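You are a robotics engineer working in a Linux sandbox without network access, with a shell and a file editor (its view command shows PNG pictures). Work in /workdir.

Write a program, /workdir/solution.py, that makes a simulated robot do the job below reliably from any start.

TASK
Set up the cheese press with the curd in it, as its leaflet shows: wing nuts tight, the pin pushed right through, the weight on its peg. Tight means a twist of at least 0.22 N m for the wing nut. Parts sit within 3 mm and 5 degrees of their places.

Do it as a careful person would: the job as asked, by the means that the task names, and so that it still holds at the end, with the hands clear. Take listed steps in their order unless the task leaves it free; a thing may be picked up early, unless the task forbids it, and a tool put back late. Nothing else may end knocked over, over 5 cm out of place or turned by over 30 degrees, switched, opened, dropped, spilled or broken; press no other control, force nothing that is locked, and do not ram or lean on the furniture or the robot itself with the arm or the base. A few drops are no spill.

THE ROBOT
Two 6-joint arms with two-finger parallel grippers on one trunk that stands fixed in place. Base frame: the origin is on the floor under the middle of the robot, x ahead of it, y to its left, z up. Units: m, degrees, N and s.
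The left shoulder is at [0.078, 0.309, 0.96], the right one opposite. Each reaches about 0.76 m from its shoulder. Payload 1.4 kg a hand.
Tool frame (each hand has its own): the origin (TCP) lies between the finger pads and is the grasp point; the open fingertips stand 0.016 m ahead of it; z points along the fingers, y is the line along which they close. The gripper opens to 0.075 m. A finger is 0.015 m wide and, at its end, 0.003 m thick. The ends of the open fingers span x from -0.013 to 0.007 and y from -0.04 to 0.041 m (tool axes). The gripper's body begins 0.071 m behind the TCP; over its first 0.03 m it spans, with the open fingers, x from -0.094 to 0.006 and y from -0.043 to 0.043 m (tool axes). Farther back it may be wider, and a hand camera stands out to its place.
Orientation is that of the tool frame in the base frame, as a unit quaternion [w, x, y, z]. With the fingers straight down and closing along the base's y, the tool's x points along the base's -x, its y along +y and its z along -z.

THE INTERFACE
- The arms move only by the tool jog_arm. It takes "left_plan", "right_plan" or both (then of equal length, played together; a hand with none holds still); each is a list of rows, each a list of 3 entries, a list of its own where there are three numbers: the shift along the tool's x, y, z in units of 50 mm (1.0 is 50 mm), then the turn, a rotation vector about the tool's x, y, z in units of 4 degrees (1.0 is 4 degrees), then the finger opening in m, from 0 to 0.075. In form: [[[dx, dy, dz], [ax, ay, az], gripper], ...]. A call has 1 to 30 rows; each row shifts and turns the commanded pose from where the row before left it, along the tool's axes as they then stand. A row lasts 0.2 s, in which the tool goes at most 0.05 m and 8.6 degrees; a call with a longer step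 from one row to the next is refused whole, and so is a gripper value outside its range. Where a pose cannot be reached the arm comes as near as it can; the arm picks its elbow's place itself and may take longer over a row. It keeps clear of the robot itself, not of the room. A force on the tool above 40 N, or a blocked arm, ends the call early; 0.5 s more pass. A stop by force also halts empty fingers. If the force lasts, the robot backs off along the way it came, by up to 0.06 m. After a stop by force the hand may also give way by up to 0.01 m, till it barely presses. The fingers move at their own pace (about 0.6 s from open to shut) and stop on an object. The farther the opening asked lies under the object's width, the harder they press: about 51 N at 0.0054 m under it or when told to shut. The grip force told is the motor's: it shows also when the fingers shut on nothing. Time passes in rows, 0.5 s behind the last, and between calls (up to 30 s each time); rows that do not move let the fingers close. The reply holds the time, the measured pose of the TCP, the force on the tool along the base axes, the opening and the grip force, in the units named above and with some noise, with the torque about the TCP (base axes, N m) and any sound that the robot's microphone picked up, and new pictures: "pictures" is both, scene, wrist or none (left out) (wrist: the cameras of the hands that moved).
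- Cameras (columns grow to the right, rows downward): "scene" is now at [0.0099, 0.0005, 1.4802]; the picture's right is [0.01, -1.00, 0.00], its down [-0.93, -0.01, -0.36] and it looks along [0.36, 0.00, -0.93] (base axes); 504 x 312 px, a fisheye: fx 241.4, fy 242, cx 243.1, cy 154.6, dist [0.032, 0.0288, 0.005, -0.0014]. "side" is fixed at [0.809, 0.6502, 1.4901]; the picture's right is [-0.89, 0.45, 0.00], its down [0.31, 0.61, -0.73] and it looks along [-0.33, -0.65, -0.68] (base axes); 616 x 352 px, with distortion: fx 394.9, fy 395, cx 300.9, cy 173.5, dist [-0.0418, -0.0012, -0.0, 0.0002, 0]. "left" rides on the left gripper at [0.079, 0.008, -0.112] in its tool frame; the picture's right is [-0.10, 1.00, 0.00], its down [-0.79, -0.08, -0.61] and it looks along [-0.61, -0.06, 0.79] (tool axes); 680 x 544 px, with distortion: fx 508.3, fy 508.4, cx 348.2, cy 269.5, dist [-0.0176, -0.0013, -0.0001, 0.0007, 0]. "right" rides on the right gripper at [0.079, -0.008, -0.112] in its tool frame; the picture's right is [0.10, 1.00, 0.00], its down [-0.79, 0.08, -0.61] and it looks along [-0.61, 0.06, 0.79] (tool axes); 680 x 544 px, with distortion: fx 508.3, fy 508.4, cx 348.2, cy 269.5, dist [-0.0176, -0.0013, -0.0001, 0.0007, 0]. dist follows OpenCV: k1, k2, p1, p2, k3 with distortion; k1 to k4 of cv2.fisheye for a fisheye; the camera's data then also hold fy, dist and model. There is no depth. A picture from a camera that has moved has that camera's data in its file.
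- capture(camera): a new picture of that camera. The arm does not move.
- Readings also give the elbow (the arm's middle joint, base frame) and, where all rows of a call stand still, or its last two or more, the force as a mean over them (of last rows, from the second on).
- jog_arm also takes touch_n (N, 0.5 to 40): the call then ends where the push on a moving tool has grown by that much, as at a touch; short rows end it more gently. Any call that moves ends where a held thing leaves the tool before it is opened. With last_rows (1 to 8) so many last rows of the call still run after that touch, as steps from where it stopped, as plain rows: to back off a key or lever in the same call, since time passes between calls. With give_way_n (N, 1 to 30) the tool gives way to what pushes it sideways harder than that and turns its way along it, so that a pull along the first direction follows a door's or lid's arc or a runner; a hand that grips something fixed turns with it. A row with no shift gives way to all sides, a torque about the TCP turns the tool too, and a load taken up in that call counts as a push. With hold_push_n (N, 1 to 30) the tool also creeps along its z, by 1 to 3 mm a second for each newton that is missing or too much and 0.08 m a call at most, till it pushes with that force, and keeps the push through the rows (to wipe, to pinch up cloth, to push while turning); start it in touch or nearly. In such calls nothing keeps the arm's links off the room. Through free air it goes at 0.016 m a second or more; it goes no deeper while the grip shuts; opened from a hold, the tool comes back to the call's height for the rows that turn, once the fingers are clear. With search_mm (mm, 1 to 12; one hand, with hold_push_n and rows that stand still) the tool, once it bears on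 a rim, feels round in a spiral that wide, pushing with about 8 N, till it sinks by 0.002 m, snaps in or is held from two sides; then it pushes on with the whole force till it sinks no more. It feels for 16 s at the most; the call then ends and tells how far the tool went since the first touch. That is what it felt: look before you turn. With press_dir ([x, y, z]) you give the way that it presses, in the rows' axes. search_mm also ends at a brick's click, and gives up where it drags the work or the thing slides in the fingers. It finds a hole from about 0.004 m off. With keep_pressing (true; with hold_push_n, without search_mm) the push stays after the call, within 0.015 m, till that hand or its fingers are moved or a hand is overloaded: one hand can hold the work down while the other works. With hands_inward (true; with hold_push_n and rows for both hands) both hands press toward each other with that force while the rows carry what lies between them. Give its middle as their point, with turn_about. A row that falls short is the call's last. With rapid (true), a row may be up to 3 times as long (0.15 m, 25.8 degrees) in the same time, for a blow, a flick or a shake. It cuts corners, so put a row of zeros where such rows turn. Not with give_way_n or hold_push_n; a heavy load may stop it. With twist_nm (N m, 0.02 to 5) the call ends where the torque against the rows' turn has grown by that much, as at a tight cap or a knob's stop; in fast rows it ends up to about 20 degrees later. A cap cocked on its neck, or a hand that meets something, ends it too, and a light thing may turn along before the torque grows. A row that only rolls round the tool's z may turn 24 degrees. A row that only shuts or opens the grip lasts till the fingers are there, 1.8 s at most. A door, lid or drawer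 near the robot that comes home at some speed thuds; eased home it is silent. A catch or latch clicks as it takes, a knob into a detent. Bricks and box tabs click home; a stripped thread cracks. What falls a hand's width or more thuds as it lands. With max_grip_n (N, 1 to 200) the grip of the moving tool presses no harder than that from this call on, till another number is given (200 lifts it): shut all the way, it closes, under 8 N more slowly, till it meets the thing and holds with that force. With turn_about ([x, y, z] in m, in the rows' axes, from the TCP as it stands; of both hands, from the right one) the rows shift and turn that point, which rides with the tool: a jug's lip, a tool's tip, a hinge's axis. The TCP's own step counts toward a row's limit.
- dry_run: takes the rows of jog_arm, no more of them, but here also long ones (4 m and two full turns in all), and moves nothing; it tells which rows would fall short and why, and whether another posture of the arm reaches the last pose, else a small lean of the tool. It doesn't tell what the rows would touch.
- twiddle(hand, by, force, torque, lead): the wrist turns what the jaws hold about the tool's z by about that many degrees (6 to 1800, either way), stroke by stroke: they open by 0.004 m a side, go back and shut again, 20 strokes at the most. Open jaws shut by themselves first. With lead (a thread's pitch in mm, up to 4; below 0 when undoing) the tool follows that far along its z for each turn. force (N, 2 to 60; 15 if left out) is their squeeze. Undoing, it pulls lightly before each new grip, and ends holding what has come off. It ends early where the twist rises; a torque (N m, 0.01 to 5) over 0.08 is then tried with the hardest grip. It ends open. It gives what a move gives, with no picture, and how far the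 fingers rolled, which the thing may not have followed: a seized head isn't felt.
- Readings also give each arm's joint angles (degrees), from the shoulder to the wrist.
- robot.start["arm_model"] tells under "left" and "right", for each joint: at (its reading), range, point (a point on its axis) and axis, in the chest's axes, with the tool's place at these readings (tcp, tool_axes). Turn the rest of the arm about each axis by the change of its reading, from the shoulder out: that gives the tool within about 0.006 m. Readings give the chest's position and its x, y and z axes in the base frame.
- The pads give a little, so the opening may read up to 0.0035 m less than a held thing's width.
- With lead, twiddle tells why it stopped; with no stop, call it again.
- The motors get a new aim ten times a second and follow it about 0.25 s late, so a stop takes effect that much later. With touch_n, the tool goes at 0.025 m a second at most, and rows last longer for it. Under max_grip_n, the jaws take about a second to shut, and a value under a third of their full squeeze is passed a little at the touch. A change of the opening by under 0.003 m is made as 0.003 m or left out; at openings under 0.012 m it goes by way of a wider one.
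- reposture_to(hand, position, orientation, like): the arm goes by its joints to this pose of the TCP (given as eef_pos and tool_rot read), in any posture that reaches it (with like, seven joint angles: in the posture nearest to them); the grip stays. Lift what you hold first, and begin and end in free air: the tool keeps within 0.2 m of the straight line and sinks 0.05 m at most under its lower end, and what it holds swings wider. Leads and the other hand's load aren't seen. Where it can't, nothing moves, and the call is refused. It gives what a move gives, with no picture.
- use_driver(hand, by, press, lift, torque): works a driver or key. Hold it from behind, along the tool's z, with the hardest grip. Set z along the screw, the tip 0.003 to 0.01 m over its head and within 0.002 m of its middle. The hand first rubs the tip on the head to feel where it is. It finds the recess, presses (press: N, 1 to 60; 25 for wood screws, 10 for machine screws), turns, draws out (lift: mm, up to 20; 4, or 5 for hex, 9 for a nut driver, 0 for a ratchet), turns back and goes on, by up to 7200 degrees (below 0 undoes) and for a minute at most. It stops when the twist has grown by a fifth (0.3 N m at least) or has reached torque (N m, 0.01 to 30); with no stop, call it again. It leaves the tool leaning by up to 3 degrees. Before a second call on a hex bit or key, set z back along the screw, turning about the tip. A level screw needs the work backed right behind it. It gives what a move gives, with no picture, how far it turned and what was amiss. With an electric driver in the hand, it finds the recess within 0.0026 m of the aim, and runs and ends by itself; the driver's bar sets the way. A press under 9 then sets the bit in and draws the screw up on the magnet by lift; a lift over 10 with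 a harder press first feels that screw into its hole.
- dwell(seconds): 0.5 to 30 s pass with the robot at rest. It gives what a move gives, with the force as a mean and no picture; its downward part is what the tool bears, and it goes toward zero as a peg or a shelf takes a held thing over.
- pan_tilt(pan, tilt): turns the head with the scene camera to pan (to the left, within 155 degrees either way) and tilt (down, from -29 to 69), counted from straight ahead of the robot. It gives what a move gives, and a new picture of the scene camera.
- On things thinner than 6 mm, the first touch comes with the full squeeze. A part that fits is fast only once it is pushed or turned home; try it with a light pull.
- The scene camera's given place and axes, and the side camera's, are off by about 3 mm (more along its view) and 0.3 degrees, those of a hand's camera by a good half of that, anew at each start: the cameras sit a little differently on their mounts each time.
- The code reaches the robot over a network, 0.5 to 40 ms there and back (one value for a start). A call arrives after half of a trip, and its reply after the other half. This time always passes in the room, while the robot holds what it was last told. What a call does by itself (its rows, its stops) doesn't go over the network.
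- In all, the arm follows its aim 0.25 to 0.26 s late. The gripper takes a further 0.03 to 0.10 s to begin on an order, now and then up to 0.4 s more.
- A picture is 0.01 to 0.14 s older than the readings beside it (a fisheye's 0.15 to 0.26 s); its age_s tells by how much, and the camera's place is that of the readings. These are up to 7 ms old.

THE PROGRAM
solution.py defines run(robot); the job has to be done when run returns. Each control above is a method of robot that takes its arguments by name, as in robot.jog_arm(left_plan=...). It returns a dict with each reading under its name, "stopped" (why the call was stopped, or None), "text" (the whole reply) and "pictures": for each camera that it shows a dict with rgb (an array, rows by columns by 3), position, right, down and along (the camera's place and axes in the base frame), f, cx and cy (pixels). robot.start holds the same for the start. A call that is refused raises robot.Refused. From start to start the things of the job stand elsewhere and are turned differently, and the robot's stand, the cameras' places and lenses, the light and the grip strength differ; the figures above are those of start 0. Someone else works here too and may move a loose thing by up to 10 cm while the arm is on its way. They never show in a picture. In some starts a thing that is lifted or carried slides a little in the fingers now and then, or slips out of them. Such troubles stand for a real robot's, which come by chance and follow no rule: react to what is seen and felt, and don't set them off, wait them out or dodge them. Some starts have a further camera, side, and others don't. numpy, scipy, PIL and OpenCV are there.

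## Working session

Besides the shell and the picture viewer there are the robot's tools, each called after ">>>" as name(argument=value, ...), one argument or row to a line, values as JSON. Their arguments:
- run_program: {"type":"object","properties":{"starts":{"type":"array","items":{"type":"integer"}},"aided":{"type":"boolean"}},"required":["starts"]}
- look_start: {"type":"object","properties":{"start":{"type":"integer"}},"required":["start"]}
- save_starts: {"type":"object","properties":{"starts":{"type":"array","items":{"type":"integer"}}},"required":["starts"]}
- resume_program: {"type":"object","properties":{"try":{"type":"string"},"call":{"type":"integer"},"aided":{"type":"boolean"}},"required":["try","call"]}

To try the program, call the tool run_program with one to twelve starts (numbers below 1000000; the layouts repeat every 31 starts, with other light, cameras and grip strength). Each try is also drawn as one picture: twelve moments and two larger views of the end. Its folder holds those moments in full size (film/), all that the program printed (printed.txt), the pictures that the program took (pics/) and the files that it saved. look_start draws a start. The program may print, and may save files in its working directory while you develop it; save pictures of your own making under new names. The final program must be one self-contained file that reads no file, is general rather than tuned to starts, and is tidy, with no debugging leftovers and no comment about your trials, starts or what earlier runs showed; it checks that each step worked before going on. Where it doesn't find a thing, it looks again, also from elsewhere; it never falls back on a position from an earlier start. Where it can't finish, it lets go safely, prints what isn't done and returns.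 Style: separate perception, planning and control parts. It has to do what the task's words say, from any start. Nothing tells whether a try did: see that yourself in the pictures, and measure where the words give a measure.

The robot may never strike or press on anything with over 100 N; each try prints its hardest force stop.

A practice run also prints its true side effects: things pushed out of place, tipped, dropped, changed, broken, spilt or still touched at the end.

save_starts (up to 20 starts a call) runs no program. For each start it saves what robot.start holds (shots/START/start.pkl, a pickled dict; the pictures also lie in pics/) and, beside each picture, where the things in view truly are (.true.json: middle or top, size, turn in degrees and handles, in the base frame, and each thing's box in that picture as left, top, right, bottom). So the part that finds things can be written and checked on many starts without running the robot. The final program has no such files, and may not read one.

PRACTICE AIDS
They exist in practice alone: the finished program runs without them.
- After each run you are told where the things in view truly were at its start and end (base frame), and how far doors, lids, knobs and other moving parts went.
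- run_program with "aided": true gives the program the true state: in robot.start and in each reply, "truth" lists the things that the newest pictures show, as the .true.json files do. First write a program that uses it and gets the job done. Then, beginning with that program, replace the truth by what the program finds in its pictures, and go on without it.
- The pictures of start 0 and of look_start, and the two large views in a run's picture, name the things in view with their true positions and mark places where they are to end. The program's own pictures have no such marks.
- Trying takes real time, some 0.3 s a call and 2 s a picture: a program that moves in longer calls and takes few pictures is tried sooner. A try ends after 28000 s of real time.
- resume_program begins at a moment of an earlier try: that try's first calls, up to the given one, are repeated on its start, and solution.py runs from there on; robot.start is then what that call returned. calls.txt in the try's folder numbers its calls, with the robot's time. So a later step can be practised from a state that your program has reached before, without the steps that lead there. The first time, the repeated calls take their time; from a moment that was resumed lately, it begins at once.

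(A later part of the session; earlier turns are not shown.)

View /workdir/tmp/a.png

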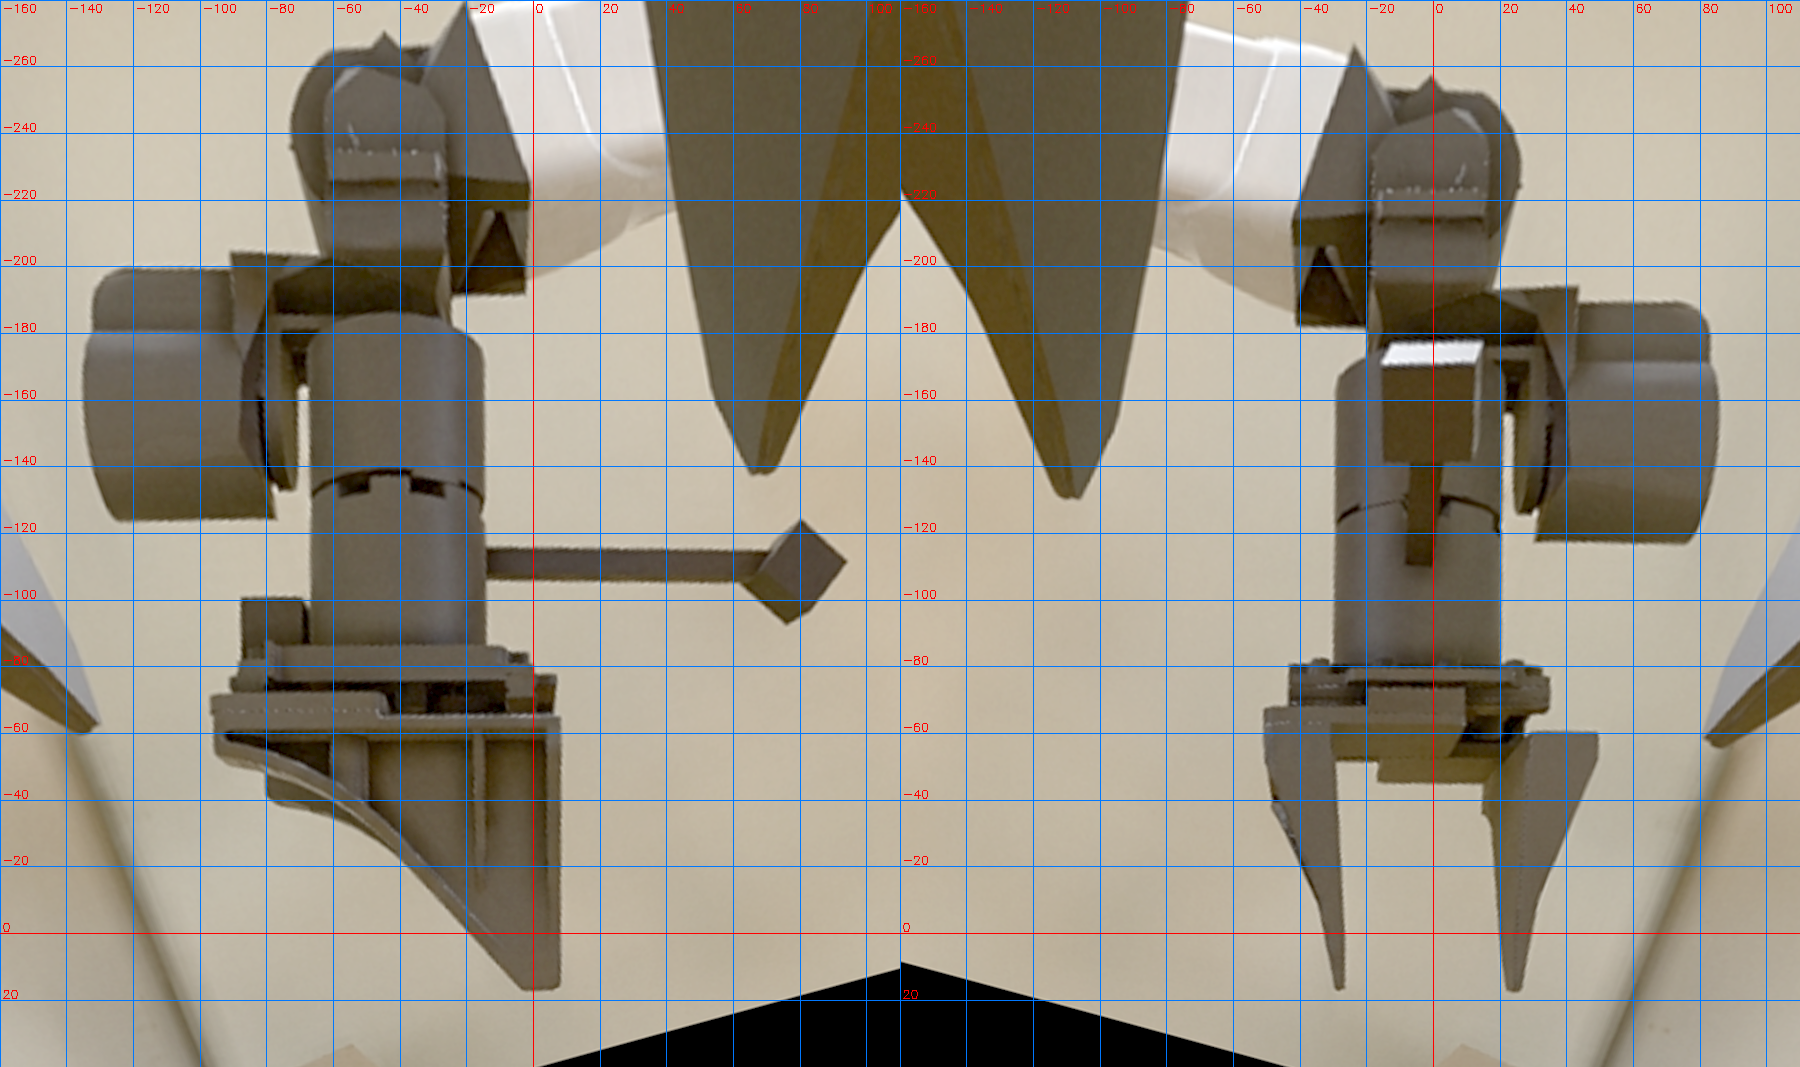

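```bash
cd /workdir; ls; ls dev tmp runs; cat dev/xlib.py
```

```text
dev
pics
runs
shots
solution.py
start0
tmp
dev:
xlib.py

runs:
003_start4
004_start4
005_start4
006_start4
007_start4
008_start13
008_start25
008_start4
009_start4

tmp:
a.png
b.png
ba.pkl
ba.py
crop.py
dq.py
fit.py
grip.py
left.png
m0.png
m1.png
m2.png
right.png
sfm.pkl
sfm.py
t1.py
tab.py
truth.py
up.py
import numpy as np, cv2, pickle, time, os
from scipy.spatial.transform import Rotation as Rot
def quat2R(q): return Rot.from_quat([q[1],q[2],q[3],q[0]]).as_matrix()
def R2quat(R):
    q=Rot.from_matrix(R).as_quat(); return [float(q[3]),float(q[0]),float(q[1]),float(q[2])]
def rv(v): return Rot.from_rotvec(v).as_matrix()
VERB=False
DOWN=np.diag([-1.,1,-1])
def ori(yaw=0,pitch=0,roll=0):
    # pitch>0: fingers swing forward
    return rv([0,0,np.radians(yaw)])@rv([0,-np.radians(pitch),0])@rv([np.radians(roll),0,0])@DOWN
class X:
    def __init__(s,robot):
        s.r=robot; s.last=robot.start; s.log=[]
        s.cmd={h:s.pose(h) for h in('left','right')}
        s.grip={h:0.075 for h in('left','right')}
    def pose(s,h): return np.array(s.last[h+'_eef_pos']),quat2R(s.last[h+'_tool_rot'])
    def rec(s,r,tag=''):
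        s.last=r; s.log.append((tag,r)); return r
    def rows(s,p0,R0,p1,R1,g,step=0.04,ang=8):
        w=Rot.from_matrix(R0.T@R1).as_rotvec()
        n=int(max(1,np.ceil(np.linalg.norm(p1-p0)/step),np.ceil(np.degrees(np.linalg.norm(w))/ang)))
        out=[]
        for i in range(n):
            R=R0@rv(w*i/n)
            out.append([list(map(float,R.T@(p1-p0)/n/0.05)),list(map(float,np.degrees(w)/n/4)),g])
        return out
    def go(s,h,p,R,g=None,pictures='none',still=0,tag='',step=0.04,**kw):
        if g is not None: s.grip[h]=g
        p=np.array(p,float)
        p0,R0=s.cmd[h]
        rows=s.rows(p0,R0,p,R,s.grip[h],step)+[[[0,0,0],[0,0,0],s.grip[h]]]*still
        while rows:
            r=s.r.jog_arm(**{h+'_plan':rows[:30]},pictures=pictures if len(rows)<=30 else 'none',**kw); rows=rows[30:]
            s.rec(r,tag)
        s.cmd[h]=(p,R)
        pm,Rm=s.pose(h)
        if VERB: print(tag,h,'t',r['t'],'err',np.round((pm-p)*1000,1),np.round(np.degrees(Rot.from_matrix(Rm@R.T).as_rotvec()),2),'q',r[h+'_joint angles'],'F',r[h+'_wrist_force'],r['stopped'])
        return r
    def save(s,name='log.pkl'): pickle.dump(s.log,open(name,'wb'))
class Kin:
    J=[0,1,3,4,5,6]
    def __init__(s,start,h):
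        m=start['arm_model'][h]
        s.at=np.radians(np.array(m['at']))[s.J]
        s.lim=np.radians(np.array(m['range']))[s.J]
        c=np.array(start['chest position']); A=np.array(start['chest axes']).T
        s.pt=np.array(m['point'])[s.J]@A.T+c
        ax=np.array(m['axis'])[s.J]@A.T; s.ax=ax/np.linalg.norm(ax,axis=1)[:,None]
        s.p0=A@np.array(m['tcp'])+c
        u,_,vt=np.linalg.svd(A@np.array(m['tool_axes']).T); s.R0=u@vt
    def fk(s,q,full=False):
        R=np.eye(3); t=np.zeros(3); pts=[]; axs=[]
        for i in range(6):
            pts.append(R@s.pt[i]+t); axs.append(R@s.ax[i])
            Ri=cv2.Rodrigues(s.ax[i]*(q[i]-s.at[i]))[0]
            t=t+R@(s.pt[i]-Ri@s.pt[i]); R=R@Ri
        p=R@s.p0+t; R=R@s.R0
        if full: return p,R,np.array(pts),np.array(axs)
        return p,R
    def ik(s,p,R,q0=None):
        q=np.array(s.at if q0 is None else q0,float)
        for it in range(60):
            pc,Rc,pts,axs=s.fk(q,True)
            e=np.r_[p-pc,0.2*Rot.from_matrix(R@Rc.T).as_rotvec()]
            if np.linalg.norm(e)<1e-5: break
            Jm=np.vstack([np.cross(axs,pc-pts).T,0.2*axs.T])
            dq=np.linalg.solve(Jm.T@Jm+1e-5*np.eye(6),Jm.T@e)
            dq*=min(1,0.4/np.abs(dq).max())
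            q=q+dq
        return q,np.linalg.norm(e)
CAMP={'left':np.array([0.079,0.008,-0.112]),'right':np.array([0.079,-0.008,-0.112])}
class Y(X):
    def __init__(s,robot):
        X.__init__(s,robot); s.k={h:Kin(robot.start,h) for h in('left','right')}
        s.q={h:s.k[h].ik(*s.cmd[h])[0] for h in s.k}
    def solve(s,h,p,R,m=3):
        k=s.k[h]
        b=k.pt[0]; az=np.arctan2(p[1]-b[1],p[0]-b[0])*k.ax[0][2]
        q,e=k.ik(np.array(p,float),R,np.r_[az,np.radians([40,80,50,90,0])])
        m=np.radians(m)
        if e>1e-4 or (q<k.lim[:,0]+m).any() or (q>k.lim[:,1]-m).any() or q[2]<np.radians(22): return None
        return q
    def goq(s,h,q1,g=None,pictures='none',still=1,tag='',**kw):
        k=s.k[h]; q0=s.q[h]
        if g is not None: s.grip[h]=g
        n=1
        while True:
            P=[k.fk(q0+(q1-q0)*i/n) for i in range(n+1)]
            rows=[]
            for (p0,R0),(p1,R1) in zip(P,P[1:]): rows+=s.rows(p0,R0,p1,R1,s.grip[h])
            if len(rows)==n: break
            n+=1
        rows+=[[[0,0,0],[0,0,0],s.grip[h]]]*still
        while rows:
            r=s.r.jog_arm(**{h+'_plan':rows[:30]},pictures=pictures if len(rows)<=30 else 'none',**kw); rows=rows[30:]
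            s.rec(r,tag)
            if r['stopped'] or 'out of reach' in r['text']: break
        s.cmd[h]=P[-1]; s.q[h]=q1
        if r['stopped'] or 'out of reach' in r['text']:
            s.cmd[h]=s.pose(h); s.q[h]=np.radians(r[h+'_joint angles'])[k.J]
        r['qcmd']=s.q[h].copy(); r['hand']=h
        pm,Rm=s.pose(h); p,R=P[-1]
        if VERB: print(tag,h,'t',r['t'],'err',np.round((pm-p)*1000,1),np.round(np.degrees(Rot.from_matrix(Rm@R.T).as_rotvec()),2),'dq',np.round(np.array(r[h+'_joint angles'])[k.J]-np.degrees(q1),1),'F',r[h+'_wrist_force'],r['stopped'], 'SHORT' if 'out of reach' in r['text'] else '')
        return r
    def goto(s,h,p,R,**kw):
        q=s.solve(h,p,R)
        if q is None: print('unreachable',h,p); return None
        return s.goq(h,q,**kw)
    def view(s,h,target,dist,yaw,pitch,roll=0,zmin=0.93,**kw):
        R=ori(yaw,pitch,roll)
        d=np.array([-0.40,0,0.92]); d/=np.linalg.norm(d)
        cam=np.array(target)-R@d*dist
        p=cam-R@CAMP[h]
        if p[2]<zmin or (p+R@[-0.09,0,-0.2])[1]<-0.45 or p[1]<-0.45 or (p+R@[-0.09,0,-0.1])[0]>0.68: return None
        q=s.solve(h,p,R)
        if q is None: return None
        return s.goq(h,q,pictures='wrist',**kw)
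class Cam:
    def __init__(s,d):
        s.p=np.array(d['position'],float); R=np.array([d['right'],d['down'],d['along']],float).T
        u,_,vt=np.linalg.svd(R); s.R=u@vt
        s.fx=d['f']; s.fy=d.get('fy',d['f']); s.cx=d['cx']; s.cy=d['cy']; s.d=np.array(d.get('dist',[0]*5),float); s.fish=d.get('model')=='fisheye'
        s.rgb=d.get('rgb')
    def proj(s,P):
        Q=(np.asarray(P,float)-s.p)@s.R
        return s.projc(Q)
    def projc(s,Q):
        z=np.maximum(Q[...,2],1e-4)
        x=Q[...,0]/z; y=Q[...,1]/z; r2=x*x+y*y; d=s.d
        if s.fish:
            r=np.sqrt(r2)+1e-12; t=np.arctan(r); t2=t*t
            k=t*(1+t2*(d[0]+t2*(d[1]+t2*(d[2]+t2*d[3]))))/r; xd=x*k; yd=y*k
        else:
            r2=np.minimum(r2,4)
            k=1+r2*(d[0]+r2*(d[1]+r2*d[4]))
            xd=x*k+2*d[2]*x*y+d[3]*(r2+2*x*x); yd=y*k+d[2]*(r2+2*y*y)+2*d[3]*x*y
        return np.stack([s.fx*xd+s.cx,s.fy*yd+s.cy],-1)
    def norm(s,uv):
        K=np.array([[s.fx,0,s.cx],[0,s.fy,s.cy],[0,0,1]]); uv=np.asarray(uv,float).reshape(-1,1,2)
        return (cv2.fisheye.undistortPoints(uv,K,s.d) if s.fish else cv2.undistortPoints(uv,K,s.d)).reshape(-1,2)
    def ray(s,uv):
        n=s.norm(uv); return np.c_[n,np.ones(len(n))]@s.R.T
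    def onz(s,uv,z):
        d=s.ray(uv); return s.p+d*((z-s.p[2])/d[:,2])[:,None]
    def top(s,z=0.74,x=(0.15,0.95),y=(-0.9,0.8),res=0.002):
        xs=np.arange(x[1],x[0],-res); ys=np.arange(y[1],y[0],-res)
        P=np.stack([*np.meshgrid(xs,ys,indexing='ij'),np.full((len(xs),len(ys)),z)],-1)
        uv=s.proj(P).astype(np.float32)
        return cv2.remap(s.rgb,uv[...,0],uv[...,1],cv2.INTER_CUBIC)
```

View /workdir/start0/pics/000_side.png

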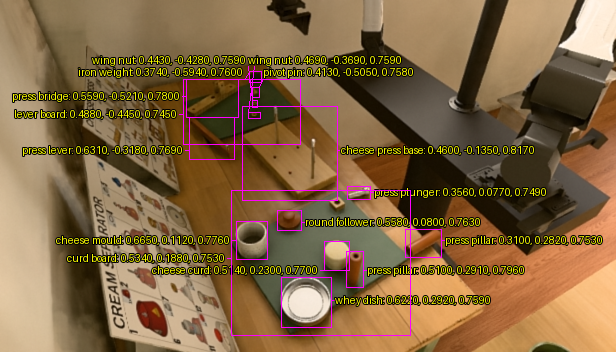

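View /workdir/start0/pics/000_scene.png

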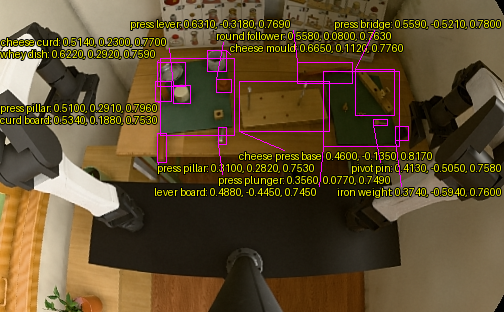

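```bash
cd /workdir; cat tmp/crop.py; cat tmp/truth.py; python3 -c "
import sys; sys.path.insert(0,'tmp')
from truth import load
for t in load(4): print({k:v for k,v in t.items() if k not in('box',)})
"; cat tmp/ba.py | head -80
```

```text
import sys; sys.path.insert(0,'dev')
from xlib import *
V,X=pickle.load(open('tmp/ba.pkl','rb'))
def crops(P,half,n=4,size=330,minel=None):
    out=[]
    c=[]
    for i,v in enumerate(V):
        cam=v['cam']; cam=Cam.__new__(Cam); cam.__dict__=dict(v['cam'].__dict__); cam.p=v['P']+[-0.005,0.008,0]; cam.R=v['R']
        uv=cam.proj(P); d=(np.array(P)-cam.p)@cam.R[:,2]
        r=half*508/d
        if d>0 and r*0.6<uv[0]<680-r*0.6 and r*0.6<uv[1]<544-r and (uv[1]<200 or 240<uv[0]<470 and uv[1]<380): c.append((d,i,uv,r))
    c.sort(key=lambda x:x[0])
    for d,i,uv,r in c[:n]:
        s=size/(2*r); A=np.array([[-s,0,size/2+s*uv[0]],[0,-s,size/2+s*uv[1]]])
        im=cv2.warpAffine(V[i]['cam'].rgb[...,::-1],A,(size,size),flags=cv2.INTER_CUBIC); cv2.putText(im,str(i),(3,15),0,0.5,(0,255,255),1); out.append(im)
    while len(out)<n: out.append(np.zeros((size,size,3),np.uint8))
    return np.hstack(out)
if __name__=='__main__':
  cv2.imwrite('tmp/a.png',np.vstack([crops([0.39,-0.197,0.759],0.028,5),crops([0.424,-0.271,0.759],0.028,5),crops([0.297,-0.233,0.758],0.035,5),crops([0.44,-0.008,0.88],0.03,5),crops([0.581,0.387,0.76],0.06,5)]))
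import json,glob,sys
def load(s):
    out={}
    for c in ['scene','side','left','right']:
        try: t=json.load(open(f'shots/{s}/pics/000_{c}.true.json'))['things']
        except: continue
        for x in t:
            k=(x['name'],tuple(x['centre']))
            out.setdefault(k,x)
    return list(out.values())
if __name__=='__main__':
  for s in map(int,sys.argv[1:]):
    print('--',s)
    for x in load(s):
        print(' ',x['name'],x['centre'],x['size'],x['yaw'],x['tilt'],x['foot_top_z'],{k:v for k,v in x.items() if k not in('name','centre','size','yaw','tilt','foot_top_z','box')})
{'name': 'cheese press base', 'centre': [0.49, -0.005, 0.817], 'size': [0.3, 0.13, 0.155], 'yaw': -176.0, 'tilt': 0, 'foot_top_z': [0.74, 0.895]}
{'name': 'whey dish', 'centre': [0.581, 0.387, 0.759], 'size': [0.1, 0.1, 0.018], 'yaw': -115.0, 'tilt': 0, 'foot_top_z': [0.75, 0.768]}
{'name': 'cheese mould', 'centre': [0.597, 0.222, 0.776], 'size': [0.067, 0.067, 0.052], 'yaw': 178.0, 'tilt': 0, 'foot_top_z': [0.75, 0.802]}
{'name': 'cheese curd', 'centre': [0.362, 0.333, 0.77], 'size': [0.054, 0.054, 0.04], 'yaw': 171.0, 'tilt': 0, 'foot_top_z': [0.75, 0.79]}
{'name': 'round follower', 'centre': [0.478, 0.298, 0.763], 'size': [0.058, 0.058, 0.026], 'yaw': 4.0, 'tilt': 0, 'foot_top_z': [0.75, 0.776]}
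{'name': 'press pillar', 'centre': [0.464, 0.22, 0.796], 'size': [0.026, 0.026, 0.092], 'yaw': 134.0, 'tilt': 0, 'foot_top_z': [0.75, 0.842]}
{'name': 'press pillar', 'centre': [0.37, 0.244, 0.796], 'size': [0.026, 0.026, 0.092], 'yaw': 19.0, 'tilt': 0, 'foot_top_z': [0.75, 0.842]}
{'name': 'press bridge', 'centre': [0.48, -0.3, 0.78], 'size': [0.208, 0.038, 0.061], 'yaw': -90.0, 'tilt': 0, 'foot_top_z': [0.75, 0.811]}
{'name': 'press plunger', 'centre': [0.33, 0.22, 0.769], 'size': [0.022, 0.022, 0.058], 'yaw': 5.0, 'tilt': 0, 'foot_top_z': [0.74, 0.798]}
{'name': 'press lever', 'centre': [0.559, -0.222, 0.769], 'size': [0.23, 0.014, 0.038], 'yaw': 73.0, 'tilt': 0, 'foot_top_z': [0.75, 0.788]}
{'name': 'pivot pin', 'centre': [0.297, -0.233, 0.758], 'size': [0.018, 0.055, 0.016], 'yaw': 77.0, 'tilt': 0, 'foot_top_z': [0.75, 0.766]}
{'name': 'iron weight', 'centre': [0.296, -0.445, 0.76], 'size': [0.044, 0.044, 0.028], 'yaw': 89.0, 'tilt': 17, 'foot_top_z': [0.74, 0.78]}
{'name': 'wing nut', 'centre': [0.39, -0.197, 0.759], 'size': [0.037, 0.017, 0.018], 'yaw': 88.0, 'tilt': 0, 'foot_top_z': [0.75, 0.768]}
{'name': 'wing nut', 'centre': [0.424, -0.271, 0.759], 'size': [0.037, 0.017, 0.018], 'yaw': -47.0, 'tilt': 0, 'foot_top_z': [0.75, 0.768]}
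{'name': 'lever board', 'centre': [0.445, -0.3, 0.745], 'size': [0.26, 0.32, 0.01], 'yaw': -90.0, 'tilt': 0, 'foot_top_z': [0.74, 0.75]}
{'name': 'curd board', 'centre': [0.491, 0.306, 0.753], 'size': [0.26, 0.32, 0.026], 'yaw': -82.0, 'tilt': 0, 'foot_top_z': [0.74, 0.766]}
import sys; sys.path.insert(0,'dev')
from xlib import *
import scipy.sparse as sp
np.set_printoptions(suppress=True,precision=2,linewidth=170)
V,M,masks=pickle.load(open('tmp/sfm.pkl','rb'))
par={}
def find(a):
    while par.setdefault(a,a)!=a: par[a]=par[par[a]]; a=par[a]
    return a
for i,j,a,b in M:
    # rough gate with prior poses
    ra=np.c_[V[i]['n'][a],np.ones(len(a))]@V[i]['cam'].R.T; rb=np.c_[V[j]['n'][b],np.ones(len(a))]@V[j]['cam'].R.T
    ra/=np.linalg.norm(ra,axis=1)[:,None]; rb/=np.linalg.norm(rb,axis=1)[:,None]
    n=np.cross(ra,rb); d=np.abs(n@(V[i]['cam'].p-V[j]['cam'].p))/np.linalg.norm(n,axis=1)
    for x,y,dd in zip(a,b,d):
        if dd<0.05: par[find((i,x))]=find((j,y))
tr={}
for k in list(par): tr.setdefault(find(k),[]).append(k)
tr=[t for t in tr.values() if len(t)>=2 and len(set(i for i,_ in t))==len(t)]
R=np.array([v['cam'].R for v in V]); P=np.array([v['cam'].p for v in V]); R0=R.copy(); P0=P.copy()
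X=[];ci=[];pi=[];ob=[]
for t in tr:
    A=np.zeros((3,3)); b=np.zeros(3); ds=[]
    for i,k in t:
        d=R[i]@np.r_[V[i]['n'][k],1]; d/=np.linalg.norm(d); W=np.eye(3)-np.outer(d,d); A+=W; b+=W@P[i]; ds.append(d)
    ds=np.array(ds)
    if (ds@ds.T).min()>np.cos(np.radians(8)): continue
    x=np.linalg.solve(A,b)
    if min(((x-P[i])@R[i][:,2]) for i,k in t)<0.09: continue
    for i,k in t: ci.append(i); pi.append(len(X)); ob.append(V[i]['n'][k])
    X.append(x)
X=np.array(X); ci=np.array(ci); pi=np.array(pi); ob=np.array(ob); print(len(X),len(ci))
def skew(v):
    S=np.zeros(v.shape[:-1]+(3,3)); S[...,0,1]=-v[...,2]; S[...,0,2]=v[...,1]; S[...,1,2]=-v[...,0]; return S-np.swapaxes(S,-1,-2)
N=len(V)
for it,c in enumerate([20]*4+[8]*4+[3]*5+[1.]*12):
    D=X[pi]-P[ci]; Q=np.einsum('nji,nj->ni',R[ci],D); z=np.maximum(Q[:,2],0.03)
    r=(Q[:,:2]/z[:,None]-ob)*508
    e=np.linalg.norm(r,axis=1); w=1/(1+(e/c)**2)**(1 if c>1 else 1)/max(c*0.4,0.4)
    Jq=np.zeros((len(r),2,3)); Jq[:,0,0]=Jq[:,1,1]=508/z; Jq[:,:,2]=-508*Q[:,:2]/z[:,None]**2
    Jx=Jq@np.swapaxes(R[ci],1,2)*w[:,None,None]; Jc=np.concatenate([-Jx,Jx@skew(D)],2); rw=r*w[:,None]
    rows=np.arange(2*len(r)).reshape(-1,2,1)
    A=sp.csr_matrix((Jc.ravel(),(np.broadcast_to(rows,Jc.shape).ravel(),np.broadcast_to((ci*6)[:,None,None]+np.arange(6),Jc.shape).ravel())),shape=(2*len(r),6*N))
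    B=sp.csr_matrix((Jx.ravel(),(np.broadcast_to(rows,Jx.shape).ravel(),np.broadcast_to((pi*3)[:,None,None]+np.arange(3),Jx.shape).ravel())),shape=(2*len(r),3*len(X)))
    Hx=np.zeros((len(X),3,3)); np.add.at(Hx,pi,np.swapaxes(Jx,1,2)@Jx); Hx+=np.eye(3)*100
    Hi=sp.bsr_matrix((np.linalg.inv(Hx),np.arange(len(X)),np.arange(len(X)+1)))
    W=A.T@B; pw=np.tile([1/0.01**2]*3+[1/0.06**2]*3,N)
    pr=np.c_[P-P0,Rot.from_matrix(R@np.swapaxes(R0,1,2)).as_rotvec()].ravel()
    S=(A.T@A-W@Hi@W.T).toarray()+np.diag(pw); gx=B.T@rw.ravel(); g=A.T@rw.ravel()+pw*pr-W@(Hi@gx)
    dc=-np.linalg.solve(S,g); dx=-(Hi@(gx+W.T@dc)).reshape(-1,3); dc=dc.reshape(-1,6)
    P+=dc[:,:3]; R=Rot.from_rotvec(dc[:,3:]).as_matrix()@R; X+=dx
print(np.median(e),(e<1.5).mean())
good=np.bincount(pi,e<1,len(X))>=3
C=np.linalg.inv(S)
# table plane
sel=good&(np.abs(X[:,2]-0.74)<0.03)&(X[:,0]<0.68)
best=None
rng=np.random.default_rng(0); Y=X[sel]
for k in range(2000):
    s=Y[rng.choice(len(Y),3,False)]; n=np.cross(s[1]-s[0],s[2]-s[0]); n/=np.linalg.norm(n)*np.sign(n[2]); m=np.abs((Y-s[0])@n)<0.0008
    if best is None or m.sum()>best.sum(): best=m
c=Y[best].mean(0); n=np.linalg.svd(Y[best]-c,full_matrices=False)[2][2]; n*=np.sign(n[2]); print('plane',best.sum(),len(Y),c*1000,np.degrees(n))
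Ra=rv(np.cross(n,[0,0,1])); ta=np.r_[c[:2],0.74]-Ra@c
X=X@Ra.T+ta; P=P@Ra.T+ta; R=Ra@R
h,b=np.histogram(X[good&(X[:,0]<0.66),2],np.arange(0.73,0.80,0.001)); print([(round(x,3),y) for x,y in zip(b.tolist(),h.tolist()) if y>8])
for i,v in enumerate(V):
    hh=v['h']; pt=np.array(v['r'][hh+'_eef_pos']); Rt=quat2R(v['r'][hh+'_tool_rot'])
    dR=R[i]@R0[i].T; ptrue=P[i]+dR@(pt-P0[i]); v['R']=R[i]; v['P']=P[i]; v['nin']=int(((ci==i)&(e<1)).sum())
    if i%2==0: print(i,hh[0],v['nin'],'dp',(ptrue-pt)*1000,'rot tool',np.degrees(Rt.T@Rot.from_matrix(dR).as_rotvec()),'q',np.array(v['r'][hh+'_joint angles'])[[0,1,3,4,5,6]].round(0))
pickle.dump((V,X[good]),open('tmp/ba.pkl','wb'))
```

```bash
cd /workdir; cat > tmp/c2.py <<'E'
import sys; sys.path.insert(0,'tmp')
from crop import *
cv2.imwrite('tmp/a.png',np.vstack([crops([0.48,-0.3,0.78],0.12,4,400),crops([0.48,-0.27,0.79],0.04,4,400),crops([0.559,-0.222,0.769],0.13,4,400)]))
cv2.imwrite('tmp/b.png',np.vstack([crops([0.39,-0.197,0.759],0.028,5,320),crops([0.297,-0.233,0.758],0.035,5,320),crops([0.33,0.22,0.769],0.04,5,320),crops([0.296,-0.445,0.76],0.04,5,320)]))
E
python3 tmp/c2.py
```

```text
(no output)
```

View /workdir/tmp/a.png

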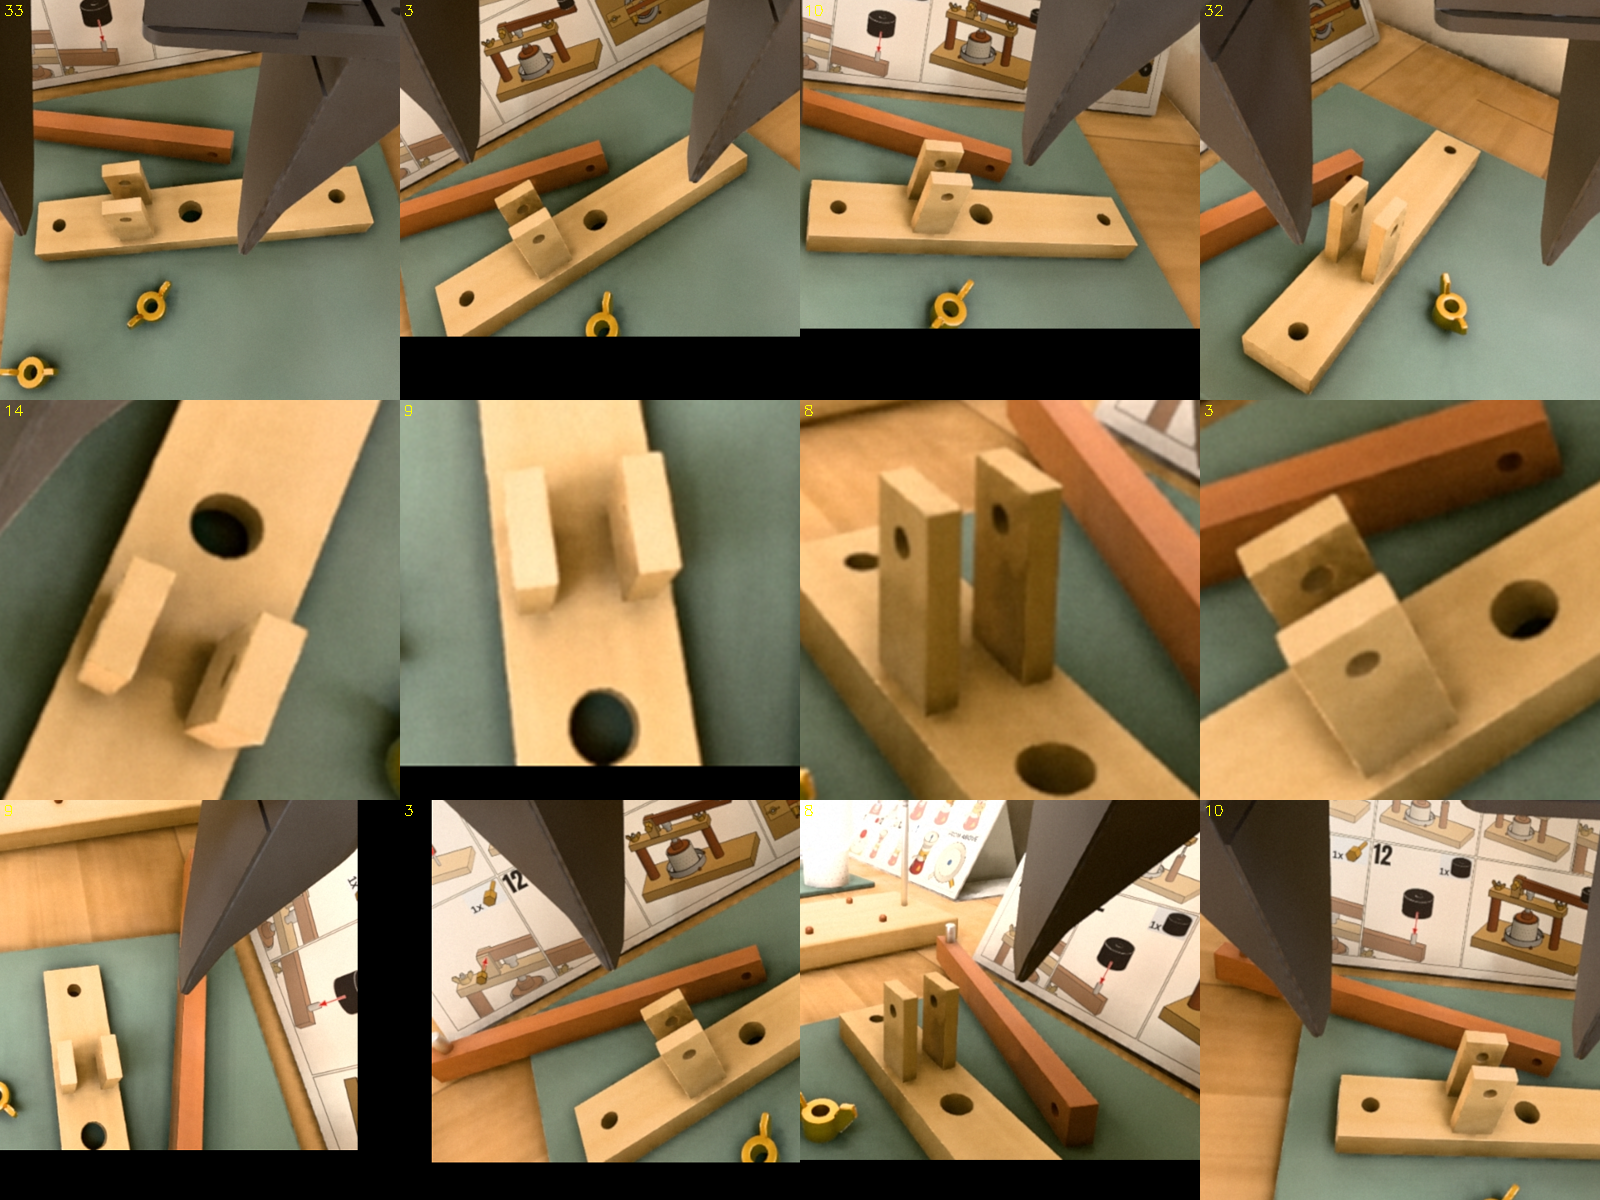

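View /workdir/tmp/b.png

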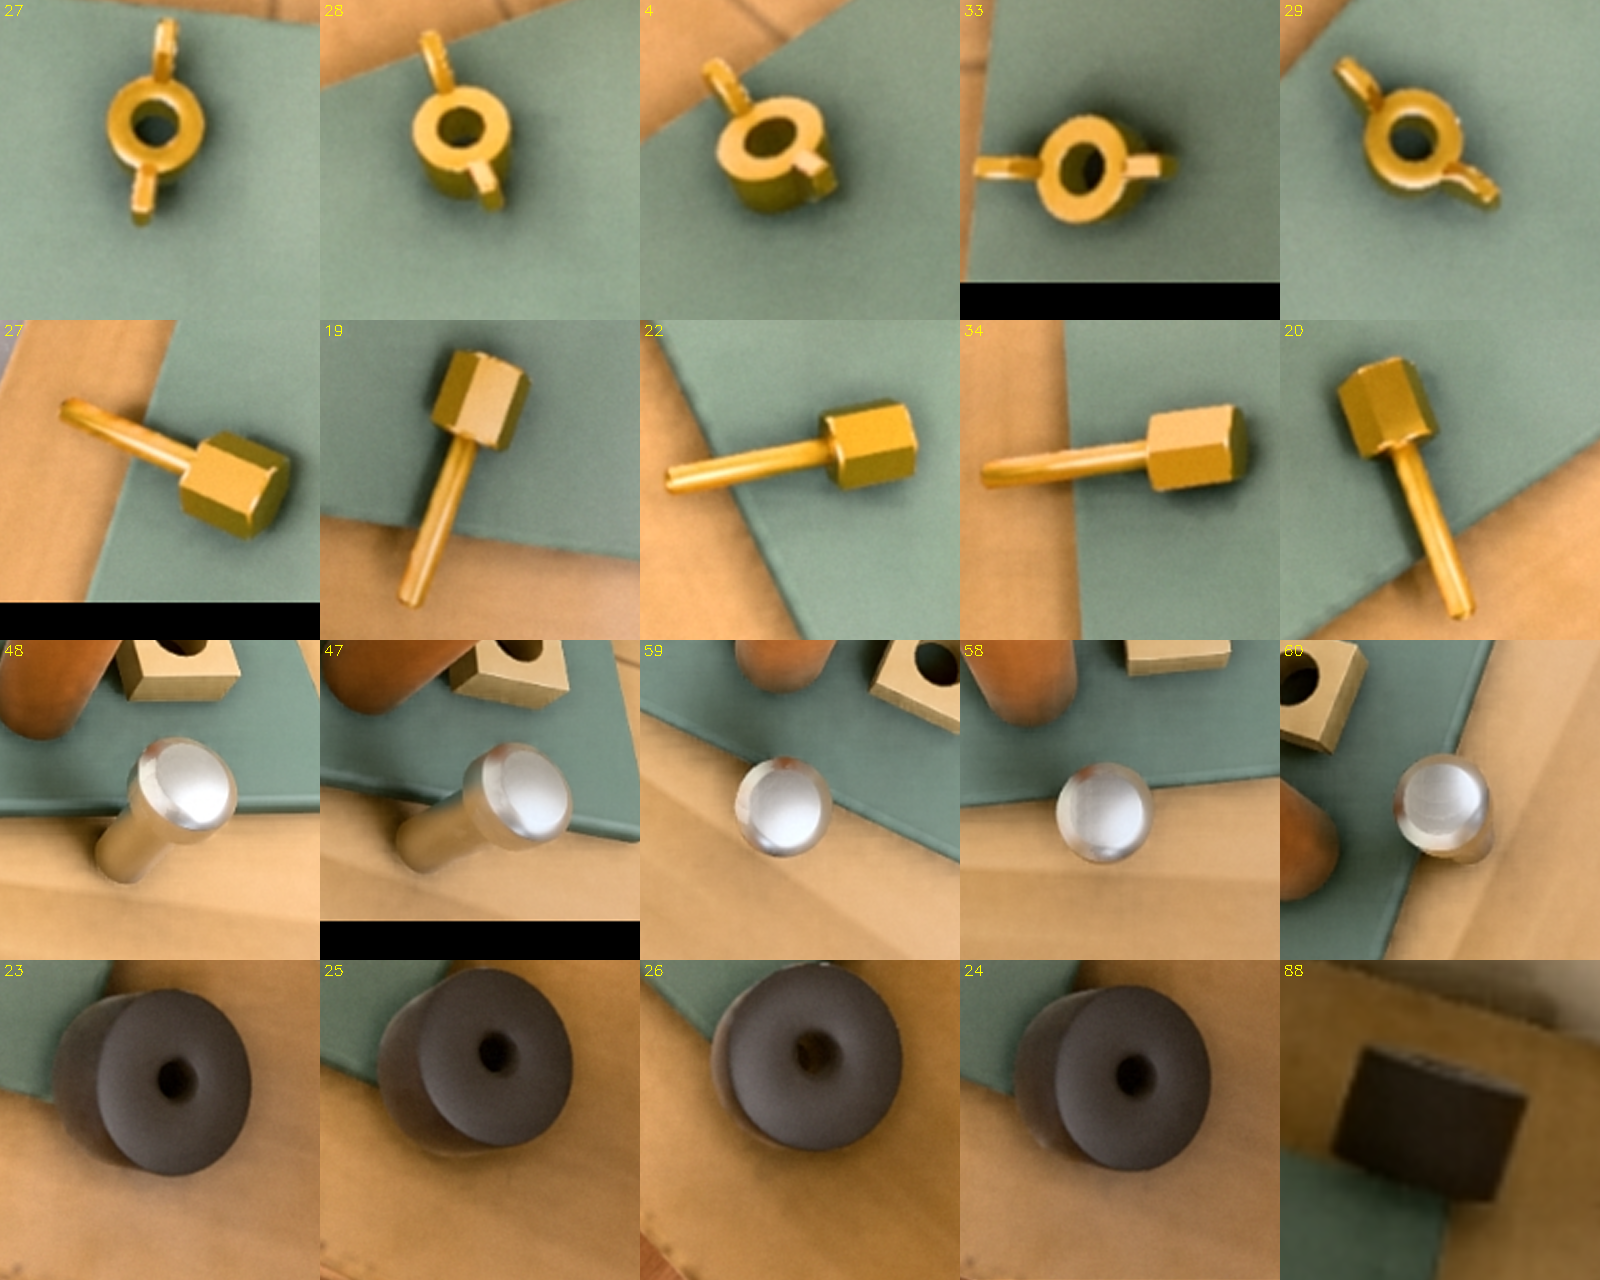

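```bash
cd /workdir; cat > tmp/c2.py <<'E'
import sys; sys.path.insert(0,'tmp')
from crop import *
cv2.imwrite('tmp/a.png',np.vstack([crops([0.581,0.387,0.759],0.065,5,280),crops([0.597,0.222,0.776],0.06,5,280),np.hstack([crops([0.478,0.298,0.763],0.045,3,280),crops([0.362,0.333,0.77],0.05,2,280)]),np.hstack([crops([0.464,0.22,0.80],0.065,2,280),crops([0.53,0,0.80],0.14,3,280)])]))
E
python3 tmp/c2.py
```

```text
(no output)
```

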